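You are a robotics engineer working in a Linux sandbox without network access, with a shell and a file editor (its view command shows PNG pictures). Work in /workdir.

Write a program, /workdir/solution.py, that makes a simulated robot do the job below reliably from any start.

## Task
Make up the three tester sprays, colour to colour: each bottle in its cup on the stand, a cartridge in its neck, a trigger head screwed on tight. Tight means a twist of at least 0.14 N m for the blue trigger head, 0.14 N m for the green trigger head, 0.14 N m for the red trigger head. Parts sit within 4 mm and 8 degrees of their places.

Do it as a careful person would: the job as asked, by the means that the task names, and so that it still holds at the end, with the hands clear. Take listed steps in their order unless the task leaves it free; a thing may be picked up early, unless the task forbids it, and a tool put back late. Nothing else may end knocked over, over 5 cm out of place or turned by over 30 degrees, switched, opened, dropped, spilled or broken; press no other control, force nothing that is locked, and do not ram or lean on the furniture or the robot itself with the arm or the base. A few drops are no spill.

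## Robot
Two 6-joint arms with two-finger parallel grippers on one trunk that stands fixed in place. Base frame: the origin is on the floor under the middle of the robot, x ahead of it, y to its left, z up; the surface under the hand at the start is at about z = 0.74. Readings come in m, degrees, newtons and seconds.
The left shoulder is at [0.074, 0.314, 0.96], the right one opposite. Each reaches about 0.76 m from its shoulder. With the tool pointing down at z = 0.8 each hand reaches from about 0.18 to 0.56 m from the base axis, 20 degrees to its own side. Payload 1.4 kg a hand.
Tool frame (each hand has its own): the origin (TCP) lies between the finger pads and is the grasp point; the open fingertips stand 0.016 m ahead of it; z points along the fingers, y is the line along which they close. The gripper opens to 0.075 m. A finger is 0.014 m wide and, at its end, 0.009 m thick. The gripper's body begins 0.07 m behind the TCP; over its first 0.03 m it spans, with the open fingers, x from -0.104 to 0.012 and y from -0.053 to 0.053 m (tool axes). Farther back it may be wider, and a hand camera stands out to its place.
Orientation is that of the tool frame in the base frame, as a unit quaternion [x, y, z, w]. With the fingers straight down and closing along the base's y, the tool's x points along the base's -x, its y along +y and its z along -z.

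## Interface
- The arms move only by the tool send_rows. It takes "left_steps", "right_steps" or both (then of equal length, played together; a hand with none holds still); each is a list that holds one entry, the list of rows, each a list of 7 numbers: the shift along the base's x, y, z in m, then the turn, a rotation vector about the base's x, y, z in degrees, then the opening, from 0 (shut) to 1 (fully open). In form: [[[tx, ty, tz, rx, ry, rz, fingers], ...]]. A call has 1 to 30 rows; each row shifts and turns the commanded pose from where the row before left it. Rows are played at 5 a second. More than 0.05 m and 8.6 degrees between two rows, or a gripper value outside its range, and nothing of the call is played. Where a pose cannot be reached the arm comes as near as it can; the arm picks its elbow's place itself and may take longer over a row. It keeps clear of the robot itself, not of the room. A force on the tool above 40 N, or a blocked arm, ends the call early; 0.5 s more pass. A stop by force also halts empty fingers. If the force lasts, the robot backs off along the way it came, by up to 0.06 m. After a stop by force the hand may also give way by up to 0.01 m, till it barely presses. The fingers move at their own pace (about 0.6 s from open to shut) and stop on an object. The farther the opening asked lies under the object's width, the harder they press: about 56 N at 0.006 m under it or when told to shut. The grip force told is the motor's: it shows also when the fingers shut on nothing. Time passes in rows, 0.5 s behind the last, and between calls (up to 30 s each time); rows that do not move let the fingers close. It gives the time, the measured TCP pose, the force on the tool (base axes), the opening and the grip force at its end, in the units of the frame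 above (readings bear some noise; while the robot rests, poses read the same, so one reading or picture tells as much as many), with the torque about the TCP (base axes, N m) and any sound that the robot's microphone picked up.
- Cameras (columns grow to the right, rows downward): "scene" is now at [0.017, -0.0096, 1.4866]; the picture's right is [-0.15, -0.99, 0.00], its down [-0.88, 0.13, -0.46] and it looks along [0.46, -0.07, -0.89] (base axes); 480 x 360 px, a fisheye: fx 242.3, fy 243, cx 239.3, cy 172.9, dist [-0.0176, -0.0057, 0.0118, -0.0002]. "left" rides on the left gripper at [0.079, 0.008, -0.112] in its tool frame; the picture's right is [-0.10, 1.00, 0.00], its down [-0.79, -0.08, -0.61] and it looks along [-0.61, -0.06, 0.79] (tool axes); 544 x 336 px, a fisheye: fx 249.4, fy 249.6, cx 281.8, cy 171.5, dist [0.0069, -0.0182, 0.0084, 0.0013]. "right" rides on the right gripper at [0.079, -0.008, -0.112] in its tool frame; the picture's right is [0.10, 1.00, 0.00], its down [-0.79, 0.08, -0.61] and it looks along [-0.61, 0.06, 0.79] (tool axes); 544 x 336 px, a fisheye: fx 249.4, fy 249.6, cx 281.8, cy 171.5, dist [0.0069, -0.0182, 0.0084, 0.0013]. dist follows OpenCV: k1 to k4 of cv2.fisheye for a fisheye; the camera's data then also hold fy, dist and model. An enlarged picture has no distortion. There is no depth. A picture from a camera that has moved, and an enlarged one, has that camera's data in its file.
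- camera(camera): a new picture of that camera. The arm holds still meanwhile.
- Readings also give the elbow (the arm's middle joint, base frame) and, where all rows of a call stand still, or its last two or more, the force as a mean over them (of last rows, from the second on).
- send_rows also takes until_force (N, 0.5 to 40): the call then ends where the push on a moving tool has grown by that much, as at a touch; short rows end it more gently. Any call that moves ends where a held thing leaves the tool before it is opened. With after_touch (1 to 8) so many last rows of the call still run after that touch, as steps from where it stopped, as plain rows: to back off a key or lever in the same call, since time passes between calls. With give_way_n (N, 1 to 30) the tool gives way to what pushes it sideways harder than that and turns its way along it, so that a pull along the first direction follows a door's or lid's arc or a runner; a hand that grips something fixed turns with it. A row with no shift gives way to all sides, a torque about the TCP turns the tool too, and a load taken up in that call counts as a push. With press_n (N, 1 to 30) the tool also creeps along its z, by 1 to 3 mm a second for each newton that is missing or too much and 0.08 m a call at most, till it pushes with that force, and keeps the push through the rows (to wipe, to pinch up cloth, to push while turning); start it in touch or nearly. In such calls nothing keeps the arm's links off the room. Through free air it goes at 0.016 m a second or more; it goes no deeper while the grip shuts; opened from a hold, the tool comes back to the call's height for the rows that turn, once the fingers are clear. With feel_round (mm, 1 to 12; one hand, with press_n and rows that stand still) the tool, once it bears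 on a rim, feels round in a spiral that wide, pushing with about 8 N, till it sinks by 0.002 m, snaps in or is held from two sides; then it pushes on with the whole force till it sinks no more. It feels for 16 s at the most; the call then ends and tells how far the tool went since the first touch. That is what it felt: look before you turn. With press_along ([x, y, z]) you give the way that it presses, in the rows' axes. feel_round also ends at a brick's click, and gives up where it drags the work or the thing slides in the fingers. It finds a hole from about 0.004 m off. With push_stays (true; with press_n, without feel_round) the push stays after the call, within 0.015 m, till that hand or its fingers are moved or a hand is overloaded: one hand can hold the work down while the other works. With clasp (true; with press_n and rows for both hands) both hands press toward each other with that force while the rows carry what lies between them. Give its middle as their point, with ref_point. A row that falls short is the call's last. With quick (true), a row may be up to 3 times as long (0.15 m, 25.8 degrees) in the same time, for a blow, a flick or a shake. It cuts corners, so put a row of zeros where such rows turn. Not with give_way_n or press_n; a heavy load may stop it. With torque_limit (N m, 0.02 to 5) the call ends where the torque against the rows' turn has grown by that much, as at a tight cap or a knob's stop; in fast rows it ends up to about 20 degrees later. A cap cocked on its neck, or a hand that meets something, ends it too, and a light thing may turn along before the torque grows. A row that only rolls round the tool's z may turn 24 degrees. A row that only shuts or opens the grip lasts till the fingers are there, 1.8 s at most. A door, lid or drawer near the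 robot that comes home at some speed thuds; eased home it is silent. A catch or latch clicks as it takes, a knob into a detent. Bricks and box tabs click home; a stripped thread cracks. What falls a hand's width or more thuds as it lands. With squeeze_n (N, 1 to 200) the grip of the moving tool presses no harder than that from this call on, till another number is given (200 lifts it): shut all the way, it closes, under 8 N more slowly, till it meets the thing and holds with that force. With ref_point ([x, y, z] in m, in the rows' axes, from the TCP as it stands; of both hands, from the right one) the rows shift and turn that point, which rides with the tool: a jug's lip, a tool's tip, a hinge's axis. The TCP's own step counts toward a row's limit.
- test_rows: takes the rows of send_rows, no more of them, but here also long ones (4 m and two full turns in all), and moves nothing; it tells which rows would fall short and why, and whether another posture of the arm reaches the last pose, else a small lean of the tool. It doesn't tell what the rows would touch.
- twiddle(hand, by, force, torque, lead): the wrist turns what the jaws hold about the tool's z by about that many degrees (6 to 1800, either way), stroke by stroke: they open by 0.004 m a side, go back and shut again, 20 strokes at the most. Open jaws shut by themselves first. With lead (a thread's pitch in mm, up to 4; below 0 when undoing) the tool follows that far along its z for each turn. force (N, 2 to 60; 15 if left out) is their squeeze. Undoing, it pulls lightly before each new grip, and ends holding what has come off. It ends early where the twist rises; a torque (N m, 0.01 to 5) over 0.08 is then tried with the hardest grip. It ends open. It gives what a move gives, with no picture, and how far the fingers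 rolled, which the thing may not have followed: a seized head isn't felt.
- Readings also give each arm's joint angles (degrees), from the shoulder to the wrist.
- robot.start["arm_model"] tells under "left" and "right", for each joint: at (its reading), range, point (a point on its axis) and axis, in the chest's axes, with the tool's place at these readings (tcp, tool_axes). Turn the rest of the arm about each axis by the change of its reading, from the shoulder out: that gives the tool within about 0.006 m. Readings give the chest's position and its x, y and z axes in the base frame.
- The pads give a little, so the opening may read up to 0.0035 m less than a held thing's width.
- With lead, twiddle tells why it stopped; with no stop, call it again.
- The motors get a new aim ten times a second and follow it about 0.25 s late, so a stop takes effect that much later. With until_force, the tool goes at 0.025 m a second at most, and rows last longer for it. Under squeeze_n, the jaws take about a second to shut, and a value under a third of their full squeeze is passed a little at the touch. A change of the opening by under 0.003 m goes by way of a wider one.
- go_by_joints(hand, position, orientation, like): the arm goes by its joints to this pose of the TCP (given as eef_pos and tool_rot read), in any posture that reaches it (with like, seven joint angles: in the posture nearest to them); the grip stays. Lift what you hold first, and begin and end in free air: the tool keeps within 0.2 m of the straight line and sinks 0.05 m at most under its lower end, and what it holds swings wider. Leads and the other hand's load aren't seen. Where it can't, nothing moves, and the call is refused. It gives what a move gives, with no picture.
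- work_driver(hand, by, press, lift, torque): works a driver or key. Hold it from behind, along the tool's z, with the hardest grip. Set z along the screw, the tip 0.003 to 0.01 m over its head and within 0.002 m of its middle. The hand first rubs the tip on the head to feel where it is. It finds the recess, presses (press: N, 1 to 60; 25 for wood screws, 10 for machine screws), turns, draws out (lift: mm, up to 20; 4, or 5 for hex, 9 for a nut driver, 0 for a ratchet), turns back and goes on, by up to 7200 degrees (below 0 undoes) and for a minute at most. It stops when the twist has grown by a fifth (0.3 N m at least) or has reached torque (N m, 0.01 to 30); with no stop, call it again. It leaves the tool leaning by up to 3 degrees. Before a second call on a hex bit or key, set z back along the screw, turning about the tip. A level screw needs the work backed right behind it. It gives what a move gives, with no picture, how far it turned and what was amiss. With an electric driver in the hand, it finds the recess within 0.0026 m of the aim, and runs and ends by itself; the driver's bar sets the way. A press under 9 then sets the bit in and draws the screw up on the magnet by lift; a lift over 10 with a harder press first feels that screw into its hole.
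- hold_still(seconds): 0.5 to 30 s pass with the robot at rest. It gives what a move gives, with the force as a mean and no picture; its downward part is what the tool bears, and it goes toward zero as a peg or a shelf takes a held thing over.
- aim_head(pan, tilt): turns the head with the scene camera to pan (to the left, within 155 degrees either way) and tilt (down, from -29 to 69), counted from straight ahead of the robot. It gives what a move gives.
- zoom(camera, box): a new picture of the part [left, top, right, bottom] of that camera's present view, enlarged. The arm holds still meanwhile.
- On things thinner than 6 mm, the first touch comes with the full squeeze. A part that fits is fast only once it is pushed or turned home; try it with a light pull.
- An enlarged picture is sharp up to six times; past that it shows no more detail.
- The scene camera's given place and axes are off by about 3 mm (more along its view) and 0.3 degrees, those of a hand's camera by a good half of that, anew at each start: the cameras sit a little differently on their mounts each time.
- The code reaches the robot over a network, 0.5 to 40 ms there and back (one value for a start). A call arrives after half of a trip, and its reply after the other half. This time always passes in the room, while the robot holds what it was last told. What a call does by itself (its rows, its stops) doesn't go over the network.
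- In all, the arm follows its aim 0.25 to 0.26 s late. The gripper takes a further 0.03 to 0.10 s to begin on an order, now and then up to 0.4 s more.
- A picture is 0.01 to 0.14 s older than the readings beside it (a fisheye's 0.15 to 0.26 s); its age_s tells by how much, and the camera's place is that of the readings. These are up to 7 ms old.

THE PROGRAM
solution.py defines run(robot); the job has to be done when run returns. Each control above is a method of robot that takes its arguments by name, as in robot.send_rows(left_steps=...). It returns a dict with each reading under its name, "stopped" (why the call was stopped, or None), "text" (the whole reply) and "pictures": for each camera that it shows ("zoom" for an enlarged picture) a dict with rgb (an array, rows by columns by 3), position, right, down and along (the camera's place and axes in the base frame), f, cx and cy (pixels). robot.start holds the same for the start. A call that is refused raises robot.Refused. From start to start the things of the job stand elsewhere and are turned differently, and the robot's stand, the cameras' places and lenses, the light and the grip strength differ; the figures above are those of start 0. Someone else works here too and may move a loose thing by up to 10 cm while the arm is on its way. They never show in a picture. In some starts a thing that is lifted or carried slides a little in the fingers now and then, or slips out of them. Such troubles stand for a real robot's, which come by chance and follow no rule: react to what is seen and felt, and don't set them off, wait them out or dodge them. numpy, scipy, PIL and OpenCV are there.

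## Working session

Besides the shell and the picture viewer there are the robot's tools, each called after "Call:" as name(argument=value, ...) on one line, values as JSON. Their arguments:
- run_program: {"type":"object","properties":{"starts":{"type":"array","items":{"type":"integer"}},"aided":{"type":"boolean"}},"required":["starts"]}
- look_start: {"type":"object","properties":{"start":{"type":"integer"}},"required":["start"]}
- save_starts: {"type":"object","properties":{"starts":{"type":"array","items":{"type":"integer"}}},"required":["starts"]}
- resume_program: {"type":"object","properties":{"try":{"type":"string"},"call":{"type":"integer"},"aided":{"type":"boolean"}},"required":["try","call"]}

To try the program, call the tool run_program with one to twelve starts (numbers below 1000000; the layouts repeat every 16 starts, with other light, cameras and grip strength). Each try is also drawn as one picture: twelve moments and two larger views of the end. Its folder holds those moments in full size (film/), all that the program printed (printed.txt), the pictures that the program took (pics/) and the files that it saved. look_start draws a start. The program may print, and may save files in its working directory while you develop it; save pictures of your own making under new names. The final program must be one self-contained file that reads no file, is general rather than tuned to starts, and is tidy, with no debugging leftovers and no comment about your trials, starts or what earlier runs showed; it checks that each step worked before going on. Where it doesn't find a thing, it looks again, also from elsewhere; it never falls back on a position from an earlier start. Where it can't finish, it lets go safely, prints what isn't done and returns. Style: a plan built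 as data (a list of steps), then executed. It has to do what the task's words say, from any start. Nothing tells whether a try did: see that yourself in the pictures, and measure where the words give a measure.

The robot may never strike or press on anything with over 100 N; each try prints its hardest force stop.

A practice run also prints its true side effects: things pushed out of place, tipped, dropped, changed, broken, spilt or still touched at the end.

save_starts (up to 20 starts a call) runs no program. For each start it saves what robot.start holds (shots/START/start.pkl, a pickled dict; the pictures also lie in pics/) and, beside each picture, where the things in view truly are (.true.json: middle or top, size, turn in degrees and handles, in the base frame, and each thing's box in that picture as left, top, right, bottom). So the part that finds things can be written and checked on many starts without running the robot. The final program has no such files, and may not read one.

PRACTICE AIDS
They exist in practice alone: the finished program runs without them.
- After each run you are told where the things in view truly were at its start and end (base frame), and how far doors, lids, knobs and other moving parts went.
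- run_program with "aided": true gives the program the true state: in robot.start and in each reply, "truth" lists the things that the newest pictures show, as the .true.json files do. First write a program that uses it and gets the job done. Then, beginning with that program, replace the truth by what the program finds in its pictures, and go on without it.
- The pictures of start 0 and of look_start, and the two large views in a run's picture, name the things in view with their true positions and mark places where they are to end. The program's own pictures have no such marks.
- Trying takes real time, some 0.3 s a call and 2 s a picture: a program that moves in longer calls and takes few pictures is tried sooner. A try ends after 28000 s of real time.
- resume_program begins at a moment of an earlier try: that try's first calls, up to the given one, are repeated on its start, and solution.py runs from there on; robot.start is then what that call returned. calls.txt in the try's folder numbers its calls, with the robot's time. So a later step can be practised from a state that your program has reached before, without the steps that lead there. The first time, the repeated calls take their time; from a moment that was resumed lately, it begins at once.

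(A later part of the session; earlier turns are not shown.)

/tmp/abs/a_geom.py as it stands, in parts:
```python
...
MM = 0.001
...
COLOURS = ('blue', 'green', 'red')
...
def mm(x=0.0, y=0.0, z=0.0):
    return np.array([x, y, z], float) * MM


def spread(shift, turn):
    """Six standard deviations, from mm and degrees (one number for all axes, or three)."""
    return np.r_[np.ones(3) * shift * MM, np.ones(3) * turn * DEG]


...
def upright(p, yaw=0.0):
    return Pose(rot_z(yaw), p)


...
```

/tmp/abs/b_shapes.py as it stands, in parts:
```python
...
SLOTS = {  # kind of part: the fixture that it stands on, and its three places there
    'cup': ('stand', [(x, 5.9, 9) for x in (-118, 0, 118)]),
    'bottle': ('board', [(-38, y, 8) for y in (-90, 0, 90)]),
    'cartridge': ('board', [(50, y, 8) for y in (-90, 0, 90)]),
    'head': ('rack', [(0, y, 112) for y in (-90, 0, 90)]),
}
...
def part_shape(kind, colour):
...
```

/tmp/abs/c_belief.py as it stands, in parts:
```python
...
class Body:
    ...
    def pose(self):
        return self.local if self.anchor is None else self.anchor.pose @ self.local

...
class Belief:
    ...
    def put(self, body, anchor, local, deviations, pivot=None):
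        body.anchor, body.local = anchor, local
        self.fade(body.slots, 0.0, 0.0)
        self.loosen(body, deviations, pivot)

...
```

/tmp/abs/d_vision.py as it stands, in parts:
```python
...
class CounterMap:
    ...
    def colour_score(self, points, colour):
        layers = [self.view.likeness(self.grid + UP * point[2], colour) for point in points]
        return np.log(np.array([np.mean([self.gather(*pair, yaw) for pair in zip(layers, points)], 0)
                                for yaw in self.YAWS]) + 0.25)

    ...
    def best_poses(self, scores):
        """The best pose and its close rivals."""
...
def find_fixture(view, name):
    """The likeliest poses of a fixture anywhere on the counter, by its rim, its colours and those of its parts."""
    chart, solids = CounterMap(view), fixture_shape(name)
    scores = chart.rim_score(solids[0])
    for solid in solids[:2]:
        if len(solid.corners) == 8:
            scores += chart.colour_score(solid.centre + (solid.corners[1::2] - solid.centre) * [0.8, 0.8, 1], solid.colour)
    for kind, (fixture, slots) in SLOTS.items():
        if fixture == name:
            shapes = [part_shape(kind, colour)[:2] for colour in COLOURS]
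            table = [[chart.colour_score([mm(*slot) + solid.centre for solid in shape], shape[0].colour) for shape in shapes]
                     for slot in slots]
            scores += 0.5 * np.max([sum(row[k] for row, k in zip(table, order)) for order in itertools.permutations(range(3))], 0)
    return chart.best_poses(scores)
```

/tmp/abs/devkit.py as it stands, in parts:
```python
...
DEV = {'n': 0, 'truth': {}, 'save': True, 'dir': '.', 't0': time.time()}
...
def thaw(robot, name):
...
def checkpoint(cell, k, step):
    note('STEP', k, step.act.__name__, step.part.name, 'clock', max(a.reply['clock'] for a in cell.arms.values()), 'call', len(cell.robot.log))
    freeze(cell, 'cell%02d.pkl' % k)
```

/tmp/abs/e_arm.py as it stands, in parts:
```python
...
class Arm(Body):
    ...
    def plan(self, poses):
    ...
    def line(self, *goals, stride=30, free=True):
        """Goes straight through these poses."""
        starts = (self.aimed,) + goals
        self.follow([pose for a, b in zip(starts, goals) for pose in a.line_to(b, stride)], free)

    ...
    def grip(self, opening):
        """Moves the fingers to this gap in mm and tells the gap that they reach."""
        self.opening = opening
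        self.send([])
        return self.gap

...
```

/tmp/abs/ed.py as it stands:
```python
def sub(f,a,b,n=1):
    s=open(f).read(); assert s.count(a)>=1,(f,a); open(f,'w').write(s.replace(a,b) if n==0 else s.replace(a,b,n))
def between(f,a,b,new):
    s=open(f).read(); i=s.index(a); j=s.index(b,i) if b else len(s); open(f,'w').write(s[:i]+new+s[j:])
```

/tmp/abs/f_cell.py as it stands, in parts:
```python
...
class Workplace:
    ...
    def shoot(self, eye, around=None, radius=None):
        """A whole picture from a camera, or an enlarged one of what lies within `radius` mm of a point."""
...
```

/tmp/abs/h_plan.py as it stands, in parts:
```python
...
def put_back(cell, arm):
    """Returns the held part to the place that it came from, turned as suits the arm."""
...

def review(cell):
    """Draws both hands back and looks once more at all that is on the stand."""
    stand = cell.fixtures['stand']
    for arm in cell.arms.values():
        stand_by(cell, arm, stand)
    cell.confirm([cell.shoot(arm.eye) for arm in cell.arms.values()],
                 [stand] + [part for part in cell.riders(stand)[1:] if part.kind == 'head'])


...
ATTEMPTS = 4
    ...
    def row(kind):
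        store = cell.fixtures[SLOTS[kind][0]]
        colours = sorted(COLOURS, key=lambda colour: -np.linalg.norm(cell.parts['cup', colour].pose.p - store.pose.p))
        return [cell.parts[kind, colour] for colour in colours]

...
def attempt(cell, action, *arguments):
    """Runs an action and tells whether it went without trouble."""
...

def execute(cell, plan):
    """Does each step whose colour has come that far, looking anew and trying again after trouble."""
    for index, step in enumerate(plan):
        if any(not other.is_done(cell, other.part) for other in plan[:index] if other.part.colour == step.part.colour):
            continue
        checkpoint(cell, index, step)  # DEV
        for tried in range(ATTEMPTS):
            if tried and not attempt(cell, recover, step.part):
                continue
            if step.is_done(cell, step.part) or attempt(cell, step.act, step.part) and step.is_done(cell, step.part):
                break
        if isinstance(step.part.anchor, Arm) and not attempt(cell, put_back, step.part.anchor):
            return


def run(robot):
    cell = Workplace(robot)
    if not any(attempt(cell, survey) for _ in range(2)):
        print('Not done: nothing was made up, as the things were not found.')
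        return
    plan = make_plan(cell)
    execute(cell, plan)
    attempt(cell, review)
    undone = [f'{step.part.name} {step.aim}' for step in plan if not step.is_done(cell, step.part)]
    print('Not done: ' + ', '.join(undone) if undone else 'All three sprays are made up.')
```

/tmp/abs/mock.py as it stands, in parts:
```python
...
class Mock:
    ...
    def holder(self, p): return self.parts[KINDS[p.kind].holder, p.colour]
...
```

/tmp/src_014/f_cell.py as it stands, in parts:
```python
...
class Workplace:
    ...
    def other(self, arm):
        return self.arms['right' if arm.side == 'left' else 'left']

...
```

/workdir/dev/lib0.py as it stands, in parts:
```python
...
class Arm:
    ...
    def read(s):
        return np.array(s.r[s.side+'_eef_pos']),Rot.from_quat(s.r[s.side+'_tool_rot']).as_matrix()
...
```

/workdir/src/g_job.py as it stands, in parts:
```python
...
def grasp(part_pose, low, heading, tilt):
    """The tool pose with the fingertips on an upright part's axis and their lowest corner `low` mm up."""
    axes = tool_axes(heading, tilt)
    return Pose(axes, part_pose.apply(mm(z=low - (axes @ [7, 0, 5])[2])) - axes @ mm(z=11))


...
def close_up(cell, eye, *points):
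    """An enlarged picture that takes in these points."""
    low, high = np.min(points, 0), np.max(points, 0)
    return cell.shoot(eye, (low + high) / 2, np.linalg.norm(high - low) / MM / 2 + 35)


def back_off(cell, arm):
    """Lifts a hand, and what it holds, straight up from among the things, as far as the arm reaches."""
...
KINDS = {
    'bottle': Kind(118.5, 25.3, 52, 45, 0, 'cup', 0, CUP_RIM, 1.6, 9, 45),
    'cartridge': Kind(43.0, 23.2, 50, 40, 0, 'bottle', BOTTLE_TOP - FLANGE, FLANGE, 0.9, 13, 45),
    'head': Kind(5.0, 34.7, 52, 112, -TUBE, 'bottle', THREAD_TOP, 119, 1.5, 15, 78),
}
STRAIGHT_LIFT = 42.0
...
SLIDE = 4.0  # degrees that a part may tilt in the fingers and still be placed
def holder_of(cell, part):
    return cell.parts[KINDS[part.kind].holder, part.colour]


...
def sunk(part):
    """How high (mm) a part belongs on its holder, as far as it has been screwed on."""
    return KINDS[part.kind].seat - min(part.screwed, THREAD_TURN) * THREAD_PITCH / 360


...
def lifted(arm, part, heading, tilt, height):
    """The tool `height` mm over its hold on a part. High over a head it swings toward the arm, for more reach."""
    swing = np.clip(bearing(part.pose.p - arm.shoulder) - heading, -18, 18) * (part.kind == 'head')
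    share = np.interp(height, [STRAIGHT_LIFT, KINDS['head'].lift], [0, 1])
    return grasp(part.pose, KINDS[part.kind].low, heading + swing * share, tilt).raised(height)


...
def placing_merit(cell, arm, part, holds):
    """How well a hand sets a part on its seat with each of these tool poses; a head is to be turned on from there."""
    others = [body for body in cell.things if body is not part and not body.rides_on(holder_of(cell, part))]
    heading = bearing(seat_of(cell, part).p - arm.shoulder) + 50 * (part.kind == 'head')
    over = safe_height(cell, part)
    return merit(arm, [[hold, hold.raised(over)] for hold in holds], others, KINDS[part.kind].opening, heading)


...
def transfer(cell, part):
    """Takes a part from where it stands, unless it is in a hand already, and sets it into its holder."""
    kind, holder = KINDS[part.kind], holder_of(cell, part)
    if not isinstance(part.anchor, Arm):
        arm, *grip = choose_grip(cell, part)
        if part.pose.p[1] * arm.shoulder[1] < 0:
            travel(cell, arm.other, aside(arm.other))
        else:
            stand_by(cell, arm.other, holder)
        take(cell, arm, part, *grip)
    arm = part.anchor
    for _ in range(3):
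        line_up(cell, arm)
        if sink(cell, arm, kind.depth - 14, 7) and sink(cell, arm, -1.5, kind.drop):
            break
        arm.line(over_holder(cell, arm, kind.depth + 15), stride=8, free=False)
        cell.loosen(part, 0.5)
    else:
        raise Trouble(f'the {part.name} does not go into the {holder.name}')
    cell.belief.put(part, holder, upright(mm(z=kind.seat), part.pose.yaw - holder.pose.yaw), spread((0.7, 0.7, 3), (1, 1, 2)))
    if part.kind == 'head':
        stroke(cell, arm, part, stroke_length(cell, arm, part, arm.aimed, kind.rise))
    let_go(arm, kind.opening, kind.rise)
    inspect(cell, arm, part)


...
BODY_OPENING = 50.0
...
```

```bash
cd /workdir; grep -E "AHEAD|miss" runs/026_*/notes.txt | cut -c1-230 | grep -A1 AHEAD | head -30; grep -c TROUBLE runs/026_*/notes.txt; cat src/mock.py | head -160; cat src/runmock.sh; cat src/t_mock.py src/t_mock2.py
```

```text
runs/026_start3003/notes.txt:    AHEAD [1.48 0.8  1.28] [0.68 0.84 0.35] [-3.3  1.5 -0.5] dyaw -1 lean 0.9/1 [-3.2  2.6  0. ] dyaw 0 lean 0.2/0
runs/026_start3003/notes.txt:    miss [1.92 1.64 1.79] lean 0.5 [-3.4  2.  -0.1] dyaw -1 lean 0.5/1 [-3.3  2.7  0.1] dyaw 0 lean 0.2/0 sd [0.33 0.95 0.33]
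runs/026_start3003/notes.txt:    AHEAD [-0.04  0.29  0.68] [0.3  0.96 0.35] [-3.2  2.6 -1.2] dyaw -0 lean 0.6/1 [-3.3  2.7  0.1] dyaw 0 lean 0.2/0
runs/026_start3003/notes.txt:    miss [-0.56  0.23  0.69] lean 0.8 [-2.6  2.7 -1.1] dyaw -0 lean 0.8/1 [-3.3  2.5  0.1] dyaw 0 lean 0.2/0 sd [0.47 0.6  0.29]
--
runs/026_start3011/notes.txt:    AHEAD [-1.6   0.54  0.52] [1.07 0.87 0.39] [ 5.8 -2.4 -2.8] dyaw 0 lean 0.3/1 [ 0.7  1.5 -0.3] dyaw 0 lean 0.3/0
runs/026_start3011/notes.txt:    miss [-4.19  2.7   2.03] lean 0.6 [ 2.2 -0.3 -1.1] dyaw 0 lean 0.6/1 [ 0.4  1.6 -0.2] dyaw 0 lean 0.3/0 sd [0.46 0.89 0.35]
runs/026_start3011/notes.txt:    AHEAD [-1.07  1.48 -1.25] [0.71 1.55 0.47] [ 1.7  0.7 -0.6] dyaw -0 lean 0.5/1 [ 0.3  1.5 -0.2] dyaw 0 lean 0.3/0
runs/026_start3011/notes.txt:    miss [-2.19  1.92 -0.99] lean 0.8 [ 0.6  1.3 -1.3] dyaw 0 lean 0.8/1 [ 0.3  1.4 -0.2] dyaw 0 lean 0.3/0 sd [0.83 0.72 0.32]
runs/026_start3011/notes.txt:    AHEAD [-0.09 -2.03 -1.48] [1.4  1.14 0.45] [ 1.   0.7 -1.7] dyaw -0 lean 0.2/0 [ 0.3  1.4 -0.2] dyaw 0 lean 0.3/0
runs/026_start3011/notes.txt:    miss [ 0.76 -1.25 -0.15] lean 0.5 [ 2.1  0.1 -1.3] dyaw -0 lean 0.5/1 [ 0.3  1.4 -0.2] dyaw 0 lean 0.3/0 sd [0.49 0.99 0.34]
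--
runs/026_start3014/notes.txt:    AHEAD [-0.86 -0.96 -0.31] [1.05 1.02 0.4 ] [-6.4 -6.2 -0.2] dyaw -0 lean 0.6/1 [-5.  -3.8 -0. ] dyaw 1 lean 0.2/0
runs/026_start3014/notes.txt:    miss [ 1.61 -1.21  0.19] lean 0.1 [-4.4 -7.1 -0.8] dyaw -1 lean 0.1/1 [-5.  -3.7 -0. ] dyaw 1 lean 0.2/0 sd [0.49 1.   0.39]
runs/026_start3014/notes.txt:    AHEAD [0.68 4.86 0.74] [0.81 2.   0.54] [-5.3 -3.8 -0.4] dyaw 0 lean 0.8/1 [-5.1 -3.7 -0. ] dyaw 1 lean 0.2/0
runs/026_start3014/notes.txt:    miss [0.27 4.62 1.14] lean 0.7 [-4.8 -4.   0. ] dyaw 0 lean 0.7/1 [-5.1 -3.8  0. ] dyaw 1 lean 0.2/0 sd [0.8  0.82 0.32]
runs/026_start3014/notes.txt:    AHEAD [-0.14 -0.46 -1.79] [1.59 1.5  0.51] [-4.7 -4.4 -0.7] dyaw -0 lean 0.5/0 [-5.1 -3.8  0. ] dyaw 1 lean 0.2/0
runs/026_start3014/notes.txt:    miss [-0.88  1.05 -1.06] lean 0.3 [-4.9 -3.2 -0.1] dyaw 0 lean 0.3/0 [-5.3 -3.7  0. ] dyaw 1 lean 0.2/0 sd [0.46 1.09 0.38]
--
runs/026_start512342/notes.txt:    AHEAD [ 0.08  1.45 -0.02] [0.94 0.91 0.38] [-3.8 -1.6 -0.3] dyaw 1 lean 0.4/1 [-5.4  0.5 -0.2] dyaw 1 lean 0.2/0
runs/026_start512342/notes.txt:    miss [-0.98  1.75  0.3 ] lean 0.4 [-5.  -1.1  0.1] dyaw 1 lean 0.4/1 [-5.5  0.5 -0.2] dyaw 1 lean 0.2/0 sd [0.39 0.84 0.37]
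runs/026_start512342/notes.txt:    AHEAD [-1.58 -2.   -1.89] [0.44 0.9  0.36] [-5.2 -1.7 -0.9] dyaw 1 lean 1.1/0 [-5.5  0.5 -0.2] dyaw 0 lean 0.2/0
runs/026_start512342/notes.txt:    miss [-0.8  -0.23 -1.48] lean 0.3 [-5.  -0.9 -0.6] dyaw 1 lean 0.3/0 [-5.5  0.4 -0.2] dyaw 0 lean 0.2/0 sd [0.57 0.59 0.3 ]
runs/026_start3003/notes.txt:0
runs/026_start3011/notes.txt:0
runs/026_start3014/notes.txt:0
runs/026_start512342/notes.txt:0
import json, glob, copy
class Mock:
    class Refused(Exception): pass
    def __init__(self, n, seed=0, events=None):
        self.start = pickle.load(open('/workdir/shots/%d/start.pkl' % n, 'rb'))
        self.rng = np.random.default_rng(seed + n); self.clock = 0; self.calls = 0; self.pics = 0; self.events = events or (lambda m: None)
        T = {}
        for f in glob.glob('/workdir/shots/%d/**/*.true.json' % n, recursive=True):
            for x in json.load(open(f))['things']: T[x['name']] = x
        self.fix = {k: Body(k, fixture_shape(k)) for k in FIXTURES}
        for k, name in (('stand', 'tester stand'), ('rack', 'sprayer board')): self.fix[k].local = upright([*T[name]['centre'][:2], COUNTER], T[name]['yaw'])
        c = np.mean([T[c + ' tester bottle']['centre'] for c in COLOURS], 0); self.fix['board'].local = upright([c[0], c[1] - 0.038, COUNTER], -90)
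        self.parts = {}
        for kind, (f, slots) in SLOTS.items():
            for i, c in enumerate(COLOURS):
                p = self.parts[kind, c] = Part(kind, c); p.anchor = self.fix[f]
                if kind != 'cup':
                    t = T[{'bottle': '%s tester bottle', 'cartridge': '%s cartridge', 'head': '%s trigger head'}[kind] % c]['centre']
                    i = np.argmin([np.linalg.norm(p.anchor.pose.apply(mm(*s))[:2] - t[:2]) for s in slots])
                p.local = Pose(p=mm(*slots[i]))
        self.arms = {}
        for side in ('left', 'right'):
            a = self.arms[side] = Body(side); a.chain = Chain(self.start['arm_model'][side]); a.q = np.array(self.start[side + '_joint angles'])[a.chain.moving]
            a.cmd = a.chain.pose(a.q); a.qc = a.q.copy(); a.gap = 75.0; a.held = None; a.off = self.rng.normal(size=6) * 1.2; a.torque = 0
            a.mount = (Pose(p=[0, 0, 0.96]) @ a.chain.tool).inv() @ camera_pose(self.start['pictures'][side]); self.place(a)
        self.head = camera_pose(self.start['pictures']['scene']); self.warned = set(); self.rays = {}; self.pan = self.start['head pan, tilt']
    def place(self, a):
        a.link = np.clip(getattr(a, 'link', a.q), a.q - 1.3 * BACKLASH, a.q + 1.3 * BACKLASH)
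        a.local = Pose(p=[0, 0, 0.96]) @ a.chain.pose(a.link + a.off); a.solids = hand_shape(a.gap)
    def reply(self, stopped=None):
        r = {'stopped': stopped, 'clock': round(self.clock, 1), 'pictures': {}, 'text': ''}
        for s, a in self.arms.items():
            q = np.zeros(7); q[a.chain.moving] = a.q
            r.update({s + '_eef_pos': list(a.chain.pose(a.q).p + [0, 0, 0.96]), s + '_joint angles': list(q.round(1)), s + '_finger_gap': a.gap * MM, s + '_force': [0, 0, 0], s + '_ft_torque': [0, 0, 0.12 + a.torque], s + '_grasp_force': 50.0 * (a.gap < 40)})
        return r
    def warn(self, *a):
        if a[:2] not in self.warned: self.warned.add(a[:2]); print('   MOCK', *a, 'at %.0f' % self.clock)
    def holder(self, p): return self.parts[KINDS[p.kind].holder, p.colour]
    def grip(self, a, want):
        if a.held and want > a.gap + 1:
            p, a.held = a.held, None
            if p.anchor is a: self.settle(p)
        if a.held: return
        if want < 20:
            for p in self.parts.values():
                if p.kind == 'cup' or p.anchor in self.arms.values(): continue
                pad = np.array([a.pose.apply(mm(x, 0, z)) for x in (-6, 0, 6) for z in (0, 7, 14)])
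                loc = p.pose.inv().apply(pad)
                inside = [s for s in p.solids if s.traced and s.distance(loc).min() < 1 * MM]
                if inside and not (p.kind != 'head' and any(q.anchor is p and q.kind == 'head' for q in self.parts.values())):
                    y = p.pose.R.T @ a.pose.R[:, 1]; want = max(np.ptp(s.corners @ y) for s in inside) / MM - 1.2
                    a.held = p
                    if p.kind == 'head' and p.anchor.name.endswith('bottle'):
                        if want < 33 or abs(a.pose.p[2] - p.pose.p[2]) > 0.04:
                            skew = wrap(p.pose.yaw - a.pose.heading, 180); want = 23; p.screwed += skew; p.local = p.local.turned(-skew, p.local.p)
                    else:
                        loc = a.pose.inv() @ p.pose; off = loc.apply(mm(z=(p.pose.inv().apply(a.pose.p))[2] / MM))[1]
                        if abs(off) > 3 * MM: self.warn('off-centre grip', p.name, off / MM)
                        p.local = Pose(rot([0, self.rng.normal() * 1.5 * DEG, 0]), [0, -off, 0]) @ loc; p.anchor = a
                    break
        a.gap = max(want, 0)
    def settle(self, p):
        h = self.holder(p); loc = h.pose.inv() @ p.pose; k = KINDS[p.kind]
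        if np.linalg.norm(loc.p[:2]) < 5 * MM and loc.p[2] / MM < k.seat + k.depth:
            p.anchor, p.local = h, upright(mm(z=k.seat), loc.yaw if p.kind != 'bottle' else np.clip(wrap(loc.yaw, 180), -5, 5)); return
        self.drop(p)
    def drop(self, p, where=None):
        P = p.pose; k = KINDS[p.kind]
        if where is None and P.lean < 6 and p.kind != 'head' and P.p[2] < COUNTER + 0.012:
            p.anchor, p.local = None, upright([*P.p[:2], COUNTER], P.yaw); print('   MOCK stood', p.name); return
        R = rot_z(self.rng.uniform(0, 360)) @ rot([90 * DEG, 0, 0]); r = {'bottle': 19.2, 'cartridge': 12.3, 'head': 18}[p.kind]
        xy = where if where is not None else P.p[:2]
        p.anchor, p.local = None, Pose(R, [*xy, COUNTER + r * MM]); print('   MOCK dropped', p.name, p.local.p, 'axis', bearing(R[:, 2]))
    def send_rows(self, left_steps=None, right_steps=None, torque_limit=None, squeeze_n=None):
        self.calls += 1; self.clock += 0.6; stopped = None
        side, rows = ('left', left_steps[0]) if left_steps else ('right', right_steps[0]); a = self.arms[side]
        assert 1 <= len(rows) <= 30
        for row in rows:
            assert np.linalg.norm(row[:3]) <= 0.05 and np.linalg.norm(row[3:6]) <= 8.6, row
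        for row in rows:
            self.clock += 0.2; a.cmd = a.cmd.moved(np.array(row[:6]) * np.repeat([1, DEG], 3))
            q, ok = a.chain.inverse([a.cmd], a.qc); a.qc = q[0]
            if not ok[0] or (a.qc < a.chain.limits[0] - .01).any() or (a.qc > a.chain.limits[1] + .01).any(): self.warn('unreachable', side, a.cmd.p)
            h0 = a.pose.heading; a.q = np.clip(a.q, a.qc - (JOINT_LAG[1] - BACKLASH) * 1.05, a.qc - (JOINT_LAG[0] + BACKLASH) * 0.95); self.place(a)
            if abs(row[6] * 75 - a.gap) > 3 and not (a.held and row[6] * 75 < a.gap): self.clock += 0.4 * (not any(row[:6])); self.grip(a, row[6] * 75); self.place(a)
            p = a.held; a.torque = 0
            if p and p.anchor is a:
                h = self.holder(p); loc = h.pose.inv() @ p.pose; k = KINDS[p.kind]; tip = loc.apply(mm(z=k.tip)); z = loc.p[2] / MM - k.seat
                if k.depth - 8 < z < k.depth and 2.2 * k.slack * MM < np.linalg.norm(tip[:2]) < 0.03: self.warn('misses holder', p.name, tip[:2] / MM)
                if p.kind == 'head' and z < 1 and np.linalg.norm(tip[:2]) < 0.01: self.settle(p)
            elif p:
                d = h0 - a.pose.heading; d = min(d, 540 - p.screwed + 0.0); over = h0 - a.pose.heading - d; a.over = max(getattr(a, 'over', 0) + over, 0) if p.screwed + d >= 540 else 0
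                p.screwed += d; p.local = upright(mm(z=THREAD_TOP - p.screwed / 120), p.local.yaw - d); a.torque = np.clip((p.screwed - 511) / 29, 0, 1) * 0.2 + 0.14 * a.over
                if a.torque > 1.2: self.warn('hard stop', p.name, a.torque)
                if torque_limit and a.torque > torque_limit: stopped = 'stopped: torque'; break
            balls = hand_balls(a.gap); c = a.pose.apply(balls[:, :3])
            if c[:, 2].min() < COUNTER + 0.004: self.warn('hand on counter', side)
            for b in [*self.fix.values(), *self.parts.values(), self.arms['left' if side == 'right' else 'right']]:
                if b is p or np.linalg.norm(b.pose.p - a.pose.p) > 0.45: continue
                pts, rad = c, balls[:, 3]
                d = min((s.distance(b.pose.inv().apply(pts)) - rad).min() for s in b.solids)
                if d < -3 * MM and a.gap > 45 or d < -9 * MM: self.warn('hand touches', b.name, side, round(d / MM))
                if p and p.anchor is a and b is not self.holder(p) and b.anchor is not self.holder(p) and b is not self.holder(p).anchor and b.name != SLOTS[p.kind][0]:
                    pts = p.pose.apply(np.concatenate([s.corners[::3] for s in p.solids])); d = min(s.distance(b.pose.inv().apply(pts)).min() for s in b.solids)
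                    if d < -2 * MM: self.warn(p.name + ' touches', b.name, round(d / MM))
            stopped = self.events(self)
            if stopped: break
        for a in self.arms.values() if stopped else (): a.cmd = a.chain.pose(a.q); a.qc = a.q.copy()
        return self.reply(stopped)
    def go_by_joints(self, hand, position, orientation):
        a = self.arms[hand]; a.cmd = Pose(Rotation.from_quat(orientation).as_matrix(), np.subtract(position, [0, 0, 0.96])); a.qc = a.chain.inverse([a.cmd], a.q)[0][0]; print('   MOCK rebase')
        return self.reply()
    def hold_still(self, seconds): self.clock += seconds; return self.reply()
    def aim_head(self, pan, tilt):
        self.clock += 1.1; pivot = self.head.p
        self.head = Pose(rot_z(pan) @ rot([0, (tilt - self.pan[1]) * DEG, 0]) @ rot_z(-self.pan[0]) @ self.head.R, pivot); self.pan = pan, tilt
        return self.reply()
    def eye(self, cam):
        if cam == 'scene': return self.head, self.head
        a = self.arms[cam]; return a.pose @ a.mount, Pose(p=[0, 0, 0.96]) @ a.chain.pose(a.q) @ a.mount
    def unproject(self, P, uv):
        xy = (uv - [P['cx'] + PIXEL_CENTRE, P['cy'] + PIXEL_CENTRE]) / [P['f'], P.get('fy', P['f'])]; r = np.linalg.norm(xy, axis=-1) + 1e-9
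        if 'dist' in P:
            th = r.copy(); k = P['dist']
            for _ in range(6): t2 = np.minimum(th, 1.4) ** 2; th = r / (1 + t2 * (k[0] + t2 * (k[1] + t2 * (k[2] + t2 * k[3]))))
        else: th = np.arctan(r)
        return np.concatenate([xy / r[..., None] * np.sin(th)[..., None], np.cos(th)[..., None]], -1)
    def render(self, P, w, h, true, told):
        self.pics += 1
        rays = self.unproject(P, np.stack(np.meshgrid(np.arange(w), np.arange(h)), -1).reshape(-1, 2).astype(float)) @ true.R.T
        depth = np.full(len(rays), np.inf); img = np.tile(np.float32(RGB['counter']), (len(rays), 1))
        for clear in (False, True):
            for b in [*self.fix.values(), *self.parts.values(), *self.arms.values()]:
                ss = [s for s in b.solids if s.clear == clear]
                if not ss: continue
                pose = b.pose; e = pose.inv().apply(true.p); cs = np.concatenate([s.corners for s in ss]); c = cs.mean(0); rad = np.linalg.norm(cs - c, axis=1).max(); to = pose.apply(c) - true.p
                near = np.nonzero((to @ to - np.maximum(rays @ to, 0) ** 2 < rad ** 2))[0]; lr = rays[near] @ pose.R
                for s in ss:
                    d = s.depth(e, lr); m = d < depth[near]; i = near[m]; depth[i] = d[m]
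                    img[i] = np.float32(RGB[s.colour]) if not clear else 0.85 * np.float32(RGB[s.colour]) + 0.15 * img[i]
        img = cv2.GaussianBlur(img.reshape(h, w, 3), (0, 0), 0.7) + self.rng.normal(size=(h, w, 3)) * 2
        return dict(P, rgb=np.clip(img, 0, 255).astype(np.uint8), position=told.p, right=told.R[:, 0], down=told.R[:, 1], along=told.R[:, 2])
    def camera(self, camera):
        P = self.start['pictures'][camera]; h, w = P['rgb'].shape[:2]
        return {'pictures': {camera: self.render(P, w, h, *self.eye(camera))}, 'text': ''}
    def zoom(self, camera, box):
        P = self.start['pictures'][camera]; l, t, r, b = box; true, told = self.eye(camera)
        h, w = P['rgb'].shape[:2]; assert 0 <= l < r <= w and 0 <= t < b <= h, box
        z = self.unproject(P, np.array([[l, (t + b) / 2], [r, (t + b) / 2], [(l + r) / 2, t], [(l + r) / 2, b]], float)); z = z[:, :2] / z[:, 2:]
        f = 400 / np.ptp(z, axis=0).max(); c = 200 - f * (z.min(0) + z.max(0)) / 2
        return {'pictures': {'zoom': self.render({'f': f, 'cx': c[0], 'cy': c[1]}, 400, 400, true, told)}, 'text': ''}
    def verdict(self):
        bad = [p.name for p in self.parts.values() if p.kind != 'cup' and (p.anchor is not self.holder(p) or p.kind == 'head' and p.screwed < 535)]
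        print('VERDICT', bad or 'ok', 'clock %.0f calls %d pics %d' % (self.clock, self.calls, self.pics))
#!/bin/bash
# runmock.sh x_file layouts...
export OMP_NUM_THREADS=1 OPENBLAS_NUM_THREADS=1; x=$1; shift; cd /workdir/src
echo "$@" | tr ' ' '\n' | xargs -P2 -I{} sh -c "python3 t_mock.py $x {} > /tmp/m{}.txt 2>&1"
for n in "$@"; do grep -v creep /tmp/m$n.txt | cut -c1-150 | grep -E "${PAT:-===|False|MOCK|TROUBLE|VERD|route|Error|line }" | tail -42; done
import sys
exec(open('/workdir/src/lib.py').read()); exec(open('/workdir/src/mock.py').read())
exec(compile(open('/workdir/src/'+sys.argv[1]).read(), sys.argv[1], 'exec'))
DEV['save'] = False
for n in sys.argv[2:]:
    print('=== layout', n); m = Mock(int(n)); run(m); m.verdict()
import sys; args=sys.argv[1:]; sys.argv[1:]=['x']
exec(open('/workdir/src/t_rand.py').read().rsplit('if __name__',1)[0])
exec(compile(open('/workdir/src/'+args[0]).read(), args[0], 'exec'))
for seed in map(int,args[1:]):
    print('=== seed',seed); m=Mock(seed%16); L,E=layout(seed)
    for k,f in m.fix.items(): f.local=L[k]
    for s,a in m.arms.items(): a.off=E[s][0]+E[s][1]*a.chain.sag(np.array([0,30,80,50,90,0.])); m.place(a)
    run(m); m.verdict()
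```

```bash
cd /workdir/src; cat devkit.py | sed -n 1,108p | cut -c1-200; cat lib.py; cat ed.py
```

```text
import os, pickle, time, sys
np.set_printoptions(precision=2, suppress=True, linewidth=220)
DEV = {'n': 0, 'truth': {}, 'save': True, 'dir': '.', 't0': time.time()}
TRUE_NAMES = {'stand': 'tester stand', 'rack': 'sprayer board'}
MID = {'bottle': 68, 'cartridge': 26.5, 'stand': 20.4, 'rack': 56}
def overlay(view, traces, scale=1):
    im = cv2.resize(np.clip(view.rgb, 0, 255).astype(np.uint8), None, fx=scale, fy=scale, interpolation=cv2.INTER_CUBIC)
    for t in traces:
        if t.view is view:
            for (u, v), o in zip((view.project(t.points()) + .5) * scale - .5, t.hits(t.bodies)):
                cv2.circle(im, (int(u * 8), int(v * 8)), 7, (0, 255, 255) if o else (255, 0, 255), -1, cv2.LINE_AA, 3)
    return np.ascontiguousarray(im if view.eye.name == 'scene' else im[::-1, ::-1])
def true_of(body):
    w = body.name.split()
    name = TRUE_NAMES.get(body.name) or {'bottle': '%s tester bottle', 'cartridge': '%s cartridge', 'head': '%s trigger head'}.get(w[-1], '%s') % w[0]
    return DEV['truth'].get(name)
def vs_truth(body):
    t = true_of(body); k = body.name.split()[-1]
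    if t is None: return ''
    c = body.pose.apply(mm(11.4, 0, -15.5) if k == 'head' else mm(z=MID[k]))
    return '%s dyaw %.0f lean %.1f/%d' % (((c - t['centre']) / MM).round(1), wrap(body.pose.yaw + 90 * (k == 'head') - t['yaw']), body.pose.lean, t['tilt'])
def short(b): return ''.join(w[0] if len(b.name.split()) > 1 and i == 0 else w[:3] for i, w in enumerate(b.name.split()))
def note_look(cell, views, traces):
    DEV['n'] += 1
    ag = ' '.join('%s:%d' % (short(b), 100 * a) for b in cell.things for a in [agreement(traces, b)] if 0 < a < 0.7 or b.anchor in cell.arms.values())
    note('look %d %s [%s] %.0fs' % (DEV['n'], '+'.join(v.eye.name + ('' if v.dist is not None else 'Z') for v in views), ag, time.time() - DEV['t0']))
    if DEV['save']:
        ims = [overlay(v, traces) for v in views]; h = max(i.shape[0] for i in ims)
        cv2.imwrite(DEV['dir'] + '/look%03d.jpg' % DEV['n'], np.hstack([np.pad(i, ((0, h - i.shape[0]), (0, 0), (0, 0))) for i in ims])[..., ::-1], [1, 92])
def note(*a):
    if DEV['save']:
        with open('notes.txt', 'a') as f: print('   ', *a, file=f)
    else: print('   ', *a)
class Recorder:
    def __init__(self, robot):
        self.robot, self.start, self.Refused, self.log = robot, robot.start, robot.Refused, []
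    def __getattr__(self, name):
        def call(**kw):
            t0 = time.time(); r = getattr(self.robot, name)(**kw); DEV[name] = DEV.get(name, 0) + time.time() - t0
            self.log.append((name, kw, r))
            if DEV.get('trace'): print('      >', name, r.get('clock'))
            digest(r)
            return r
        return call
    def dump(self):
        DEV['save'] and pickle.dump((self.start, self.log), open('log.pkl', 'wb'))
        print('real time %d' % (time.time() - DEV['t0']), {k: int(DEV[k]) for k in ('send_rows', 'camera', 'zoom') if k in DEV}, 'cpu %d' % time.process_time())
def digest(r):
    t = r.get('truth') or []
    for x in (t['things'] if isinstance(t, dict) else t):
        old = DEV['truth'].get(x['name'])
        loose = x['name'] in ('tester stand', 'sprayer board', 'bottle board') or x['name'].endswith(('tester bottle', 'cartridge', 'trigger head')) and max(old['centre'][2] if old else 0, x['centre']
        if old and loose and np.linalg.norm(np.subtract(old['centre'], x['centre'])) > 0.0025:
            note('MOVED', x['name'], old['centre'], old.get('yaw'), '->', x['centre'], x.get('yaw'))
        DEV['truth'][x['name']] = x
    for l in r.get('text', '').split('\n'):
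        if l and 'pictures' in r and not r['pictures'] and not l.startswith(('clock', 'left_', 'right_', 'chest', 'head', 'left joints', 'right joints')): note('!', l[:200])
class Replay:
    class Refused(Exception): pass
    def __init__(self, run):
        self.start, self.log = pickle.load(open('/workdir/runs/%s/log.pkl' % run, 'rb')); self.i = 0
    def __getattr__(self, name):
        def call(**kw):
            j = self.i
            while self.log[j][0] != name: j += 1
            if name == 'send_rows' and j > self.i: return self.last
            self.i = j + 1; r = self.log[j][2]; digest(r)
            if name == 'send_rows': self.last = r
            return r
        return call
def freeze(cell, name):
    robot = cell.robot
    for o in [cell, *cell.arms.values()]: o.robot = None
    ids = {}
    def enc(o):
        if isinstance(o, (Body, Pose, Belief, View, Chain, Workplace)):
            if id(o) in ids: return ('@ref', ids[id(o)])
            ids[id(o)] = len(ids)
            return ('@obj', ids[id(o)], type(o).__name__, {k: enc(v) for k, v in vars(o).items() if k not in ('solids', 'blurs')})
        if isinstance(o, dict): return {k: enc(v) for k, v in o.items()}
        if isinstance(o, list): return [enc(v) for v in o]
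        if isinstance(o, tuple): return ('@tup', [enc(v) for v in o])
        return o
    DEV['save'] and pickle.dump(enc(cell), open(name, 'wb'))
    for o in [cell, *cell.arms.values()]: o.robot = robot
def thaw(robot, name):
    objs = {}
    def dec(o):
        if isinstance(o, tuple) and o and isinstance(o[0], str) and o[0] == '@ref': return objs[o[1]]
        if isinstance(o, tuple) and o and isinstance(o[0], str) and o[0] == '@obj':
            x = objs[o[1]] = object.__new__(globals()[o[2]])
            for k, v in o[3].items(): x.__dict__[k] = dec(v)
            if o[2] == 'View': x.blurs = {}
            if o[2] in ('Body', 'Part'): x.solids = ()
            return x
        if isinstance(o, tuple) and o and isinstance(o[0], str) and o[0] == '@tup': return tuple(dec(v) for v in o[1])
        if isinstance(o, dict): return {k: dec(v) for k, v in o.items()}
        if isinstance(o, list): return [dec(v) for v in o]
        return o
    cell = dec(pickle.load(open(name, 'rb')))
    for o in [cell, *cell.arms.values()]: o.robot = robot
    for n, b in cell.fixtures.items(): b.solids = fixture_shape(n)
    for k, b in cell.parts.items(): b.solids = part_shape(*k)
    for a in cell.arms.values(): a.solids = hand_shape(a.gap)
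    return cell
def checkpoint(cell, k, step):
    note('STEP', k, step.act.__name__, step.part.name, 'clock', max(a.reply['clock'] for a in cell.arms.values()), 'call', len(cell.robot.log))
    freeze(cell, 'cell%02d.pkl' % k)
import glob
for _f in sorted(glob.glob('/workdir/src/[a-z]_*.py')):
    if not _f.split('/')[-1].startswith(('x_','t_')): exec(compile(open(_f).read(), _f, 'exec'))
exec(compile(open('/workdir/src/devkit.py').read(), 'devkit', 'exec'))
def sub(f,a,b,n=1):
    s=open(f).read(); assert s.count(a)>=1,(f,a); open(f,'w').write(s.replace(a,b) if n==0 else s.replace(a,b,n))
def between(f,a,b,new):
    s=open(f).read(); i=s.index(a); j=s.index(b,i) if b else len(s); open(f,'w').write(s[:i]+new+s[j:])
```

```bash
cd /workdir/src; cat > t_margin.py <<'E'
exec(open('/workdir/src/lib.py').read())
for d in sorted(glob.glob('/workdir/runs/02[456]_*')):
    worst = {}
    for f in sorted(glob.glob(d + '/cell*.pkl')):
        cell = thaw(None, f)
        for (kind, c), p in cell.parts.items():
            if kind != 'cup' and p.anchor is holder_of(cell, p):
                off = np.abs(p.local.p / MM - [0, 0, sunk(p)]).max()
                w = worst.setdefault(kind, [0, 0]); w[0] = max(w[0], off); w[1] = max(w[1], p.local.lean)
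    print(d.split('/')[-1], {k: np.round(v, 1).tolist() for k, v in worst.items()})
E
OMP_NUM_THREADS=1 python3 t_margin.py
```

```text
024_start3000 {'bottle': [0.8, 0.6], 'cartridge': [0.8, 0.6], 'head': [0.6, 0.4]}
024_start3001 {'bottle': [1.0, 0.5], 'cartridge': [0.8, 0.6], 'head': [0.9, 0.3]}
024_start3002 {'bottle': [1.0, 0.7], 'cartridge': [1.2, 1.4], 'head': [1.0, 0.5]}
024_start3003 {'bottle': [0.9, 0.5], 'cartridge': [0.7, 0.5], 'head': [0.6, 0.5]}
024_start3005 {'bottle': [0.8, 0.5], 'cartridge': [0.6, 1.1], 'head': [0.6, 0.3]}
024_start3008 {'bottle': [0.9, 0.7], 'cartridge': [0.6, 1.0], 'head': [1.2, 0.4]}
024_start3009 {'bottle': [0.7, 0.4], 'cartridge': [0.8, 1.3], 'head': [0.6, 0.4]}
024_start3010 {'bottle': [0.9, 0.7], 'cartridge': [0.9, 0.6], 'head': [1.0, 0.5]}
024_start3011 {'bottle': [1.2, 0.5], 'cartridge': [1.4, 0.5], 'head': [0.9, 0.4]}
024_start3012 {'bottle': [0.7, 0.5], 'cartridge': [0.5, 0.8], 'head': [1.0, 0.6]}
024_start3013 {'bottle': [0.8, 0.4], 'cartridge': [1.0, 1.2], 'head': [0.6, 0.9]}
024_start3014 {'bottle': [1.0, 0.3], 'cartridge': [1.2, 1.0], 'head': [1.0, 0.4]}
025_start123453 {'bottle': [0.9, 0.5], 'cartridge': [1.0, 1.1], 'head': [0.6, 0.7]}
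025_start250004 {'bottle': [0.5, 0.6], 'cartridge': [0.7, 1.2], 'head': [1.1, 0.5]}
025_start3001 {'bottle': [1.0, 0.4], 'cartridge': [0.7, 0.6], 'head': [0.7, 0.7]}
025_start3010 {'bottle': [1.0, 0.4], 'cartridge': [0.7, 1.1], 'head': [1.0, 0.5]}
025_start3011 {'bottle': [1.3, 0.6], 'cartridge': [1.7, 0.8], 'head': [0.4, 0.3]}
025_start399999 {'bottle': [0.6, 0.3], 'cartridge': [1.0, 0.8], 'head': [0.9, 0.3]}
025_start512342 {'bottle': [1.0, 0.4], 'cartridge': [1.3, 0.7], 'head': [0.7, 0.4]}
025_start51237 {'bottle': [0.9, 0.5], 'cartridge': [1.8, 0.7], 'head': [0.8, 0.7]}
025_start640007 {'bottle': [1.0, 0.6], 'cartridge': [1.0, 1.0], 'head': [0.5, 0.6]}
025_start777713 {'bottle': [1.1, 0.4], 'cartridge': [0.5, 0.7], 'head': [0.9, 0.6]}
025_start77786 {'bottle': [1.2, 0.5], 'cartridge': [1.3, 0.7], 'head': [1.0, 0.3]}
025_start901234 {'bottle': [0.9, 0.6], 'cartridge': [0.8, 1.3], 'head': [0.6, 0.4]}
026_start3003 {'bottle': [0.9, 0.4], 'cartridge': [0.8, 0.6], 'head': [0.8, 0.5]}
026_start3011 {'bottle': [1.2, 0.5], 'cartridge': [1.6, 0.6], 'head': [1.1, 0.5]}
026_start3014 {'bottle': [1.0, 0.4], 'cartridge': [1.0, 0.6], 'head': [0.9, 0.5]}
026_start512342 {'bottle': [1.1, 0.3], 'cartridge': [0.7, 0.7], 'head': [0.6, 0.4]}
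```

```bash
cd /workdir/src; cp -r /workdir/src /tmp/src_026; cat > /tmp/e1.py <<'E'
exec(open('/workdir/src/ed.py').read())
between('h_plan.py', 'def execute(cell, plan):', 'def run(robot):', '''def carry_out(cell, step):
    """Does a step and tells whether it is done. After trouble it finds everything anew and tries again."""
    for tried in range(ATTEMPTS):
        if tried and not attempt(cell, recover, step.part):
            continue
        worked = step.is_done(cell, step.part) or attempt(cell, step.act, step.part)
        if worked and step.is_done(cell, step.part):
            return True
    return False


def execute(cell, plan):
    """Does each step whose colour has come that far. After one that fails, the other colours go on."""
    for index, step in enumerate(plan):
        earlier = [other for other in plan[:index] if other.part.colour == step.part.colour]
        checkpoint(cell, index, step)  # DEV
        if all(other.is_done(cell, other.part) for other in earlier) and not carry_out(cell, step):
            if not any(attempt(cell, free_hands) for _ in range(ATTEMPTS)):
                return


''')
sub('h_plan.py', 'def review(cell):', '''def free_hands(cell):
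    """Lets go safely: a part in a hand goes back where it came from, and the fingers come off anything else."""
    for arm in cell.arms.values():
        if arm.held:
            put_back(cell, arm)
        else:
            arm.grip(max(arm.opening, BODY_OPENING))
            back_off(cell, arm)


def review(cell):''')
E
python3 /tmp/e1.py
cat > final.py <<'E'
import glob, re, sys
parts = [open(f).read() for f in sorted(glob.glob('/workdir/src/[a-h]_*.py'))]
text = '\n\n\n'.join(p.strip('\n') for p in parts) + '\n'
text = ''.join(l for l in text.splitlines(True) if '# DEV' not in l)
open(sys.argv[1], 'w').write(text)
compile(text, 'solution', 'exec')
print(len(text.splitlines()), 'lines')
for n, l in enumerate(text.splitlines(), 1):
    if len(l) > 120: print(n, len(l), l)
E
python3 final.py /tmp/final.py; python3 -m pyflakes /tmp/final.py; python3 -m pycodestyle --version; python3 -m flake8 --version
```

```text
1736 lines
597 122     """Updates the belief till the outlines of `bodies` agree with the pictures, after coarse (views, bodies) searches."""
670 123             scores += chart.colour_score(solid.centre + (solid.corners[1::2] - solid.centre) * [0.8, 0.8, 1], solid.colour)
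674 125             table = [[chart.colour_score([mm(*slot) + solid.centre for solid in shape], shape[0].colour) for shape in shapes]
676 130             scores += 0.5 * np.max([sum(row[k] for row, k in zip(table, order)) for order in itertools.permutations(range(3))], 0)
1330 122         place = np.minimum(*(placing_merit(cell, arm, part, [grasp(seat, kind.low, heading, held) for heading in placing])
1385 129     arm.line(*(lifted(arm, part, heading, tilt, height) for height in (above - 4, min(above - 6, STRAIGHT_LIFT), 10)), stride=12)
1408 125     views = [cell.shoot(arm.eye), close_up(cell, arm.other.eye, arm.pose.p, holder.pose.p + mm(z=KINDS[part.kind].seat / 2))]
1491 126     cell.belief.put(part, holder, upright(mm(z=kind.seat), part.pose.yaw - holder.pose.yaw), spread((0.7, 0.7, 3), (1, 1, 2)))
python3.13: No module named pyflakes
python3.13: No module named pycodestyle
python3.13: No module named flake8
```

```bash
cd /workdir/src; cat > /tmp/e2.py <<'E'
exec(open('/workdir/src/ed.py').read())
sub('d_vision.py', '"""Updates the belief till the outlines of `bodies` agree with the pictures, after coarse (views, bodies) searches."""',
    '"""Updates the belief till the outlines of `bodies` agree with the pictures, after the coarse `searches`."""')
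between('d_vision.py', "            scores += chart.colour_score(solid.centre", "    return chart.best_poses(scores)", '''            top = solid.centre + (solid.corners[1::2] - solid.centre) * [0.8, 0.8, 1]
            scores += chart.colour_score(top, solid.colour)
    for kind, (fixture, slots) in SLOTS.items():
        if fixture == name:
            shapes = [part_shape(kind, colour)[:2] for colour in COLOURS]
            table = [[chart.colour_score([mm(*slot) + solid.centre for solid in shape], shape[0].colour)
                      for shape in shapes] for slot in slots]
            orders = itertools.permutations(range(len(COLOURS)))
            scores += 0.5 * np.max([sum(row[k] for row, k in zip(table, order)) for order in orders], 0)
''')
sub('g_job.py', '''        place = np.minimum(*(placing_merit(cell, arm, part, [grasp(seat, kind.low, heading, held) for heading in placing])
                             for held in (tilt, tilt - SLIDE)))
''', '''        holds = [[grasp(seat, kind.low, heading, held) for heading in placing] for held in (tilt, tilt - SLIDE)]
        place = np.minimum(*(placing_merit(cell, arm, part, poses) for poses in holds))
''')
sub('g_job.py', '''    arm.line(*(lifted(arm, part, heading, tilt, height) for height in (above - 4, min(above - 6, STRAIGHT_LIFT), 10)), stride=12)
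''', '''    descent = (above - 4, min(above - 6, STRAIGHT_LIFT), 10)
    arm.line(*(lifted(arm, part, heading, tilt, height) for height in descent), stride=12)
''')
sub('g_job.py', '''    views = [cell.shoot(arm.eye), close_up(cell, arm.other.eye, arm.pose.p, holder.pose.p + mm(z=KINDS[part.kind].seat / 2))]
''', '''    middle = holder.pose.p + mm(z=KINDS[part.kind].seat / 2)
    views = [cell.shoot(arm.eye), close_up(cell, arm.other.eye, arm.pose.p, middle)]
''')
sub('g_job.py', '''    cell.belief.put(part, holder, upright(mm(z=kind.seat), part.pose.yaw - holder.pose.yaw), spread((0.7, 0.7, 3), (1, 1, 2)))
''', '''    seated = upright(mm(z=kind.seat), part.pose.yaw - holder.pose.yaw)
    cell.belief.put(part, holder, seated, spread((0.7, 0.7, 3), (1, 1, 2)))
''')
E
python3 /tmp/e2.py; python3 final.py /tmp/final.py
cat > /tmp/lint.py <<'E'
import ast, sys, builtins, re, symtable
src = open(sys.argv[1]).read(); tree = ast.parse(src)
names = [n.id for n in ast.walk(tree) if isinstance(n, ast.Name) and isinstance(n.ctx, ast.Load)]
attrs = [n.attr for n in ast.walk(tree) if isinstance(n, ast.Attribute) and isinstance(n.ctx, ast.Load)]
top = symtable.symtable(src, 'x', 'exec')
defined = {s.get_name() for s in top.get_symbols() if s.is_assigned() or s.is_imported() or s.is_namespace()}
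print('unused top:', sorted(d for d in defined if d not in names))
def walk(t):
    for s in t.get_symbols():
        if s.is_global() and s.is_referenced() and s.get_name() not in defined and not hasattr(builtins, s.get_name()): print('UNDEFINED', t.get_name(), s.get_name())
    for c in t.get_children(): walk(c)
walk(top)
for f in ast.walk(tree):
    if isinstance(f, ast.FunctionDef):
        loads = {n.id for n in ast.walk(f) if isinstance(n, ast.Name) and isinstance(n.ctx, ast.Load)}
        stores = {n.id for n in ast.walk(f) if isinstance(n, ast.Name) and isinstance(n.ctx, ast.Store)} | {a.arg for a in f.args.args}
        un = stores - loads - {'_', 'self'}
        if un: print('unused in', f.name, un)
    if isinstance(f, ast.ClassDef):
        for m in f.body:
            if isinstance(m, ast.FunctionDef) and not m.name.startswith('__') and m.name not in attrs: print('unused method', f.name, m.name)
print('attrs never read:', {n.attr for n in ast.walk(tree) if isinstance(n, ast.Attribute) and isinstance(n.ctx, ast.Store)} - set(attrs))
print('blank runs:', re.findall(r'\n{4,}.{20}', src), 'trailing:', re.findall(r'[ \t]+\n', src))
print('comments:', [l.strip() for l in src.splitlines() if '#' in l])
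E
python3 /tmp/lint.py /tmp/final.py
```

```text
1741 lines
unused top: ['run']
unused in __init__ {'veil_in'}
attrs never read: set()
blank runs: [] trailing: []
comments: ['# ---------------------------------------------------------------- poses', '# ---------------------------------------------------------------- shapes, in mm', 'SLOTS = {  # kind of part: the fixture that it stands on, and its three places there', '# ---------------------------------------------------------------- what is believed about places', '# ---------------------------------------------------------------- fitting shapes to pictures', '# ---------------------------------------------------------------- the arms', '# ---------------------------------------------------------------- the workplace', 'LOOSENESS = {  # how far a part may lie off its place on a fixture', '# ---------------------------------------------------------------- moving about', '# ---------------------------------------------------------------- carrying parts', '# In mm. low, width, opening: where the fingertips hold the part, its width there and the gap to take it with.', '# lift: the way out of its store. tip: its lower end. seat: its height on the holder. depth: how far it sinks', '# there from the first touch. slack: how exactly it has to be lined up. drop: how much of the way it may be', "# left to slide by itself. rise: the hand's way off it.", 'SLIDE = 4.0  # degrees that a part may tilt in the fingers and still be placed', '# ---------------------------------------------------------------- screwing', "TIGHT_TWIST = 0.3  # beyond the joints' friction: the 0.14 N m that are asked for, and a margin", '# ---------------------------------------------------------------- finding things, at first and again', '# ----------------------------------------------------------------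 the plan']
```

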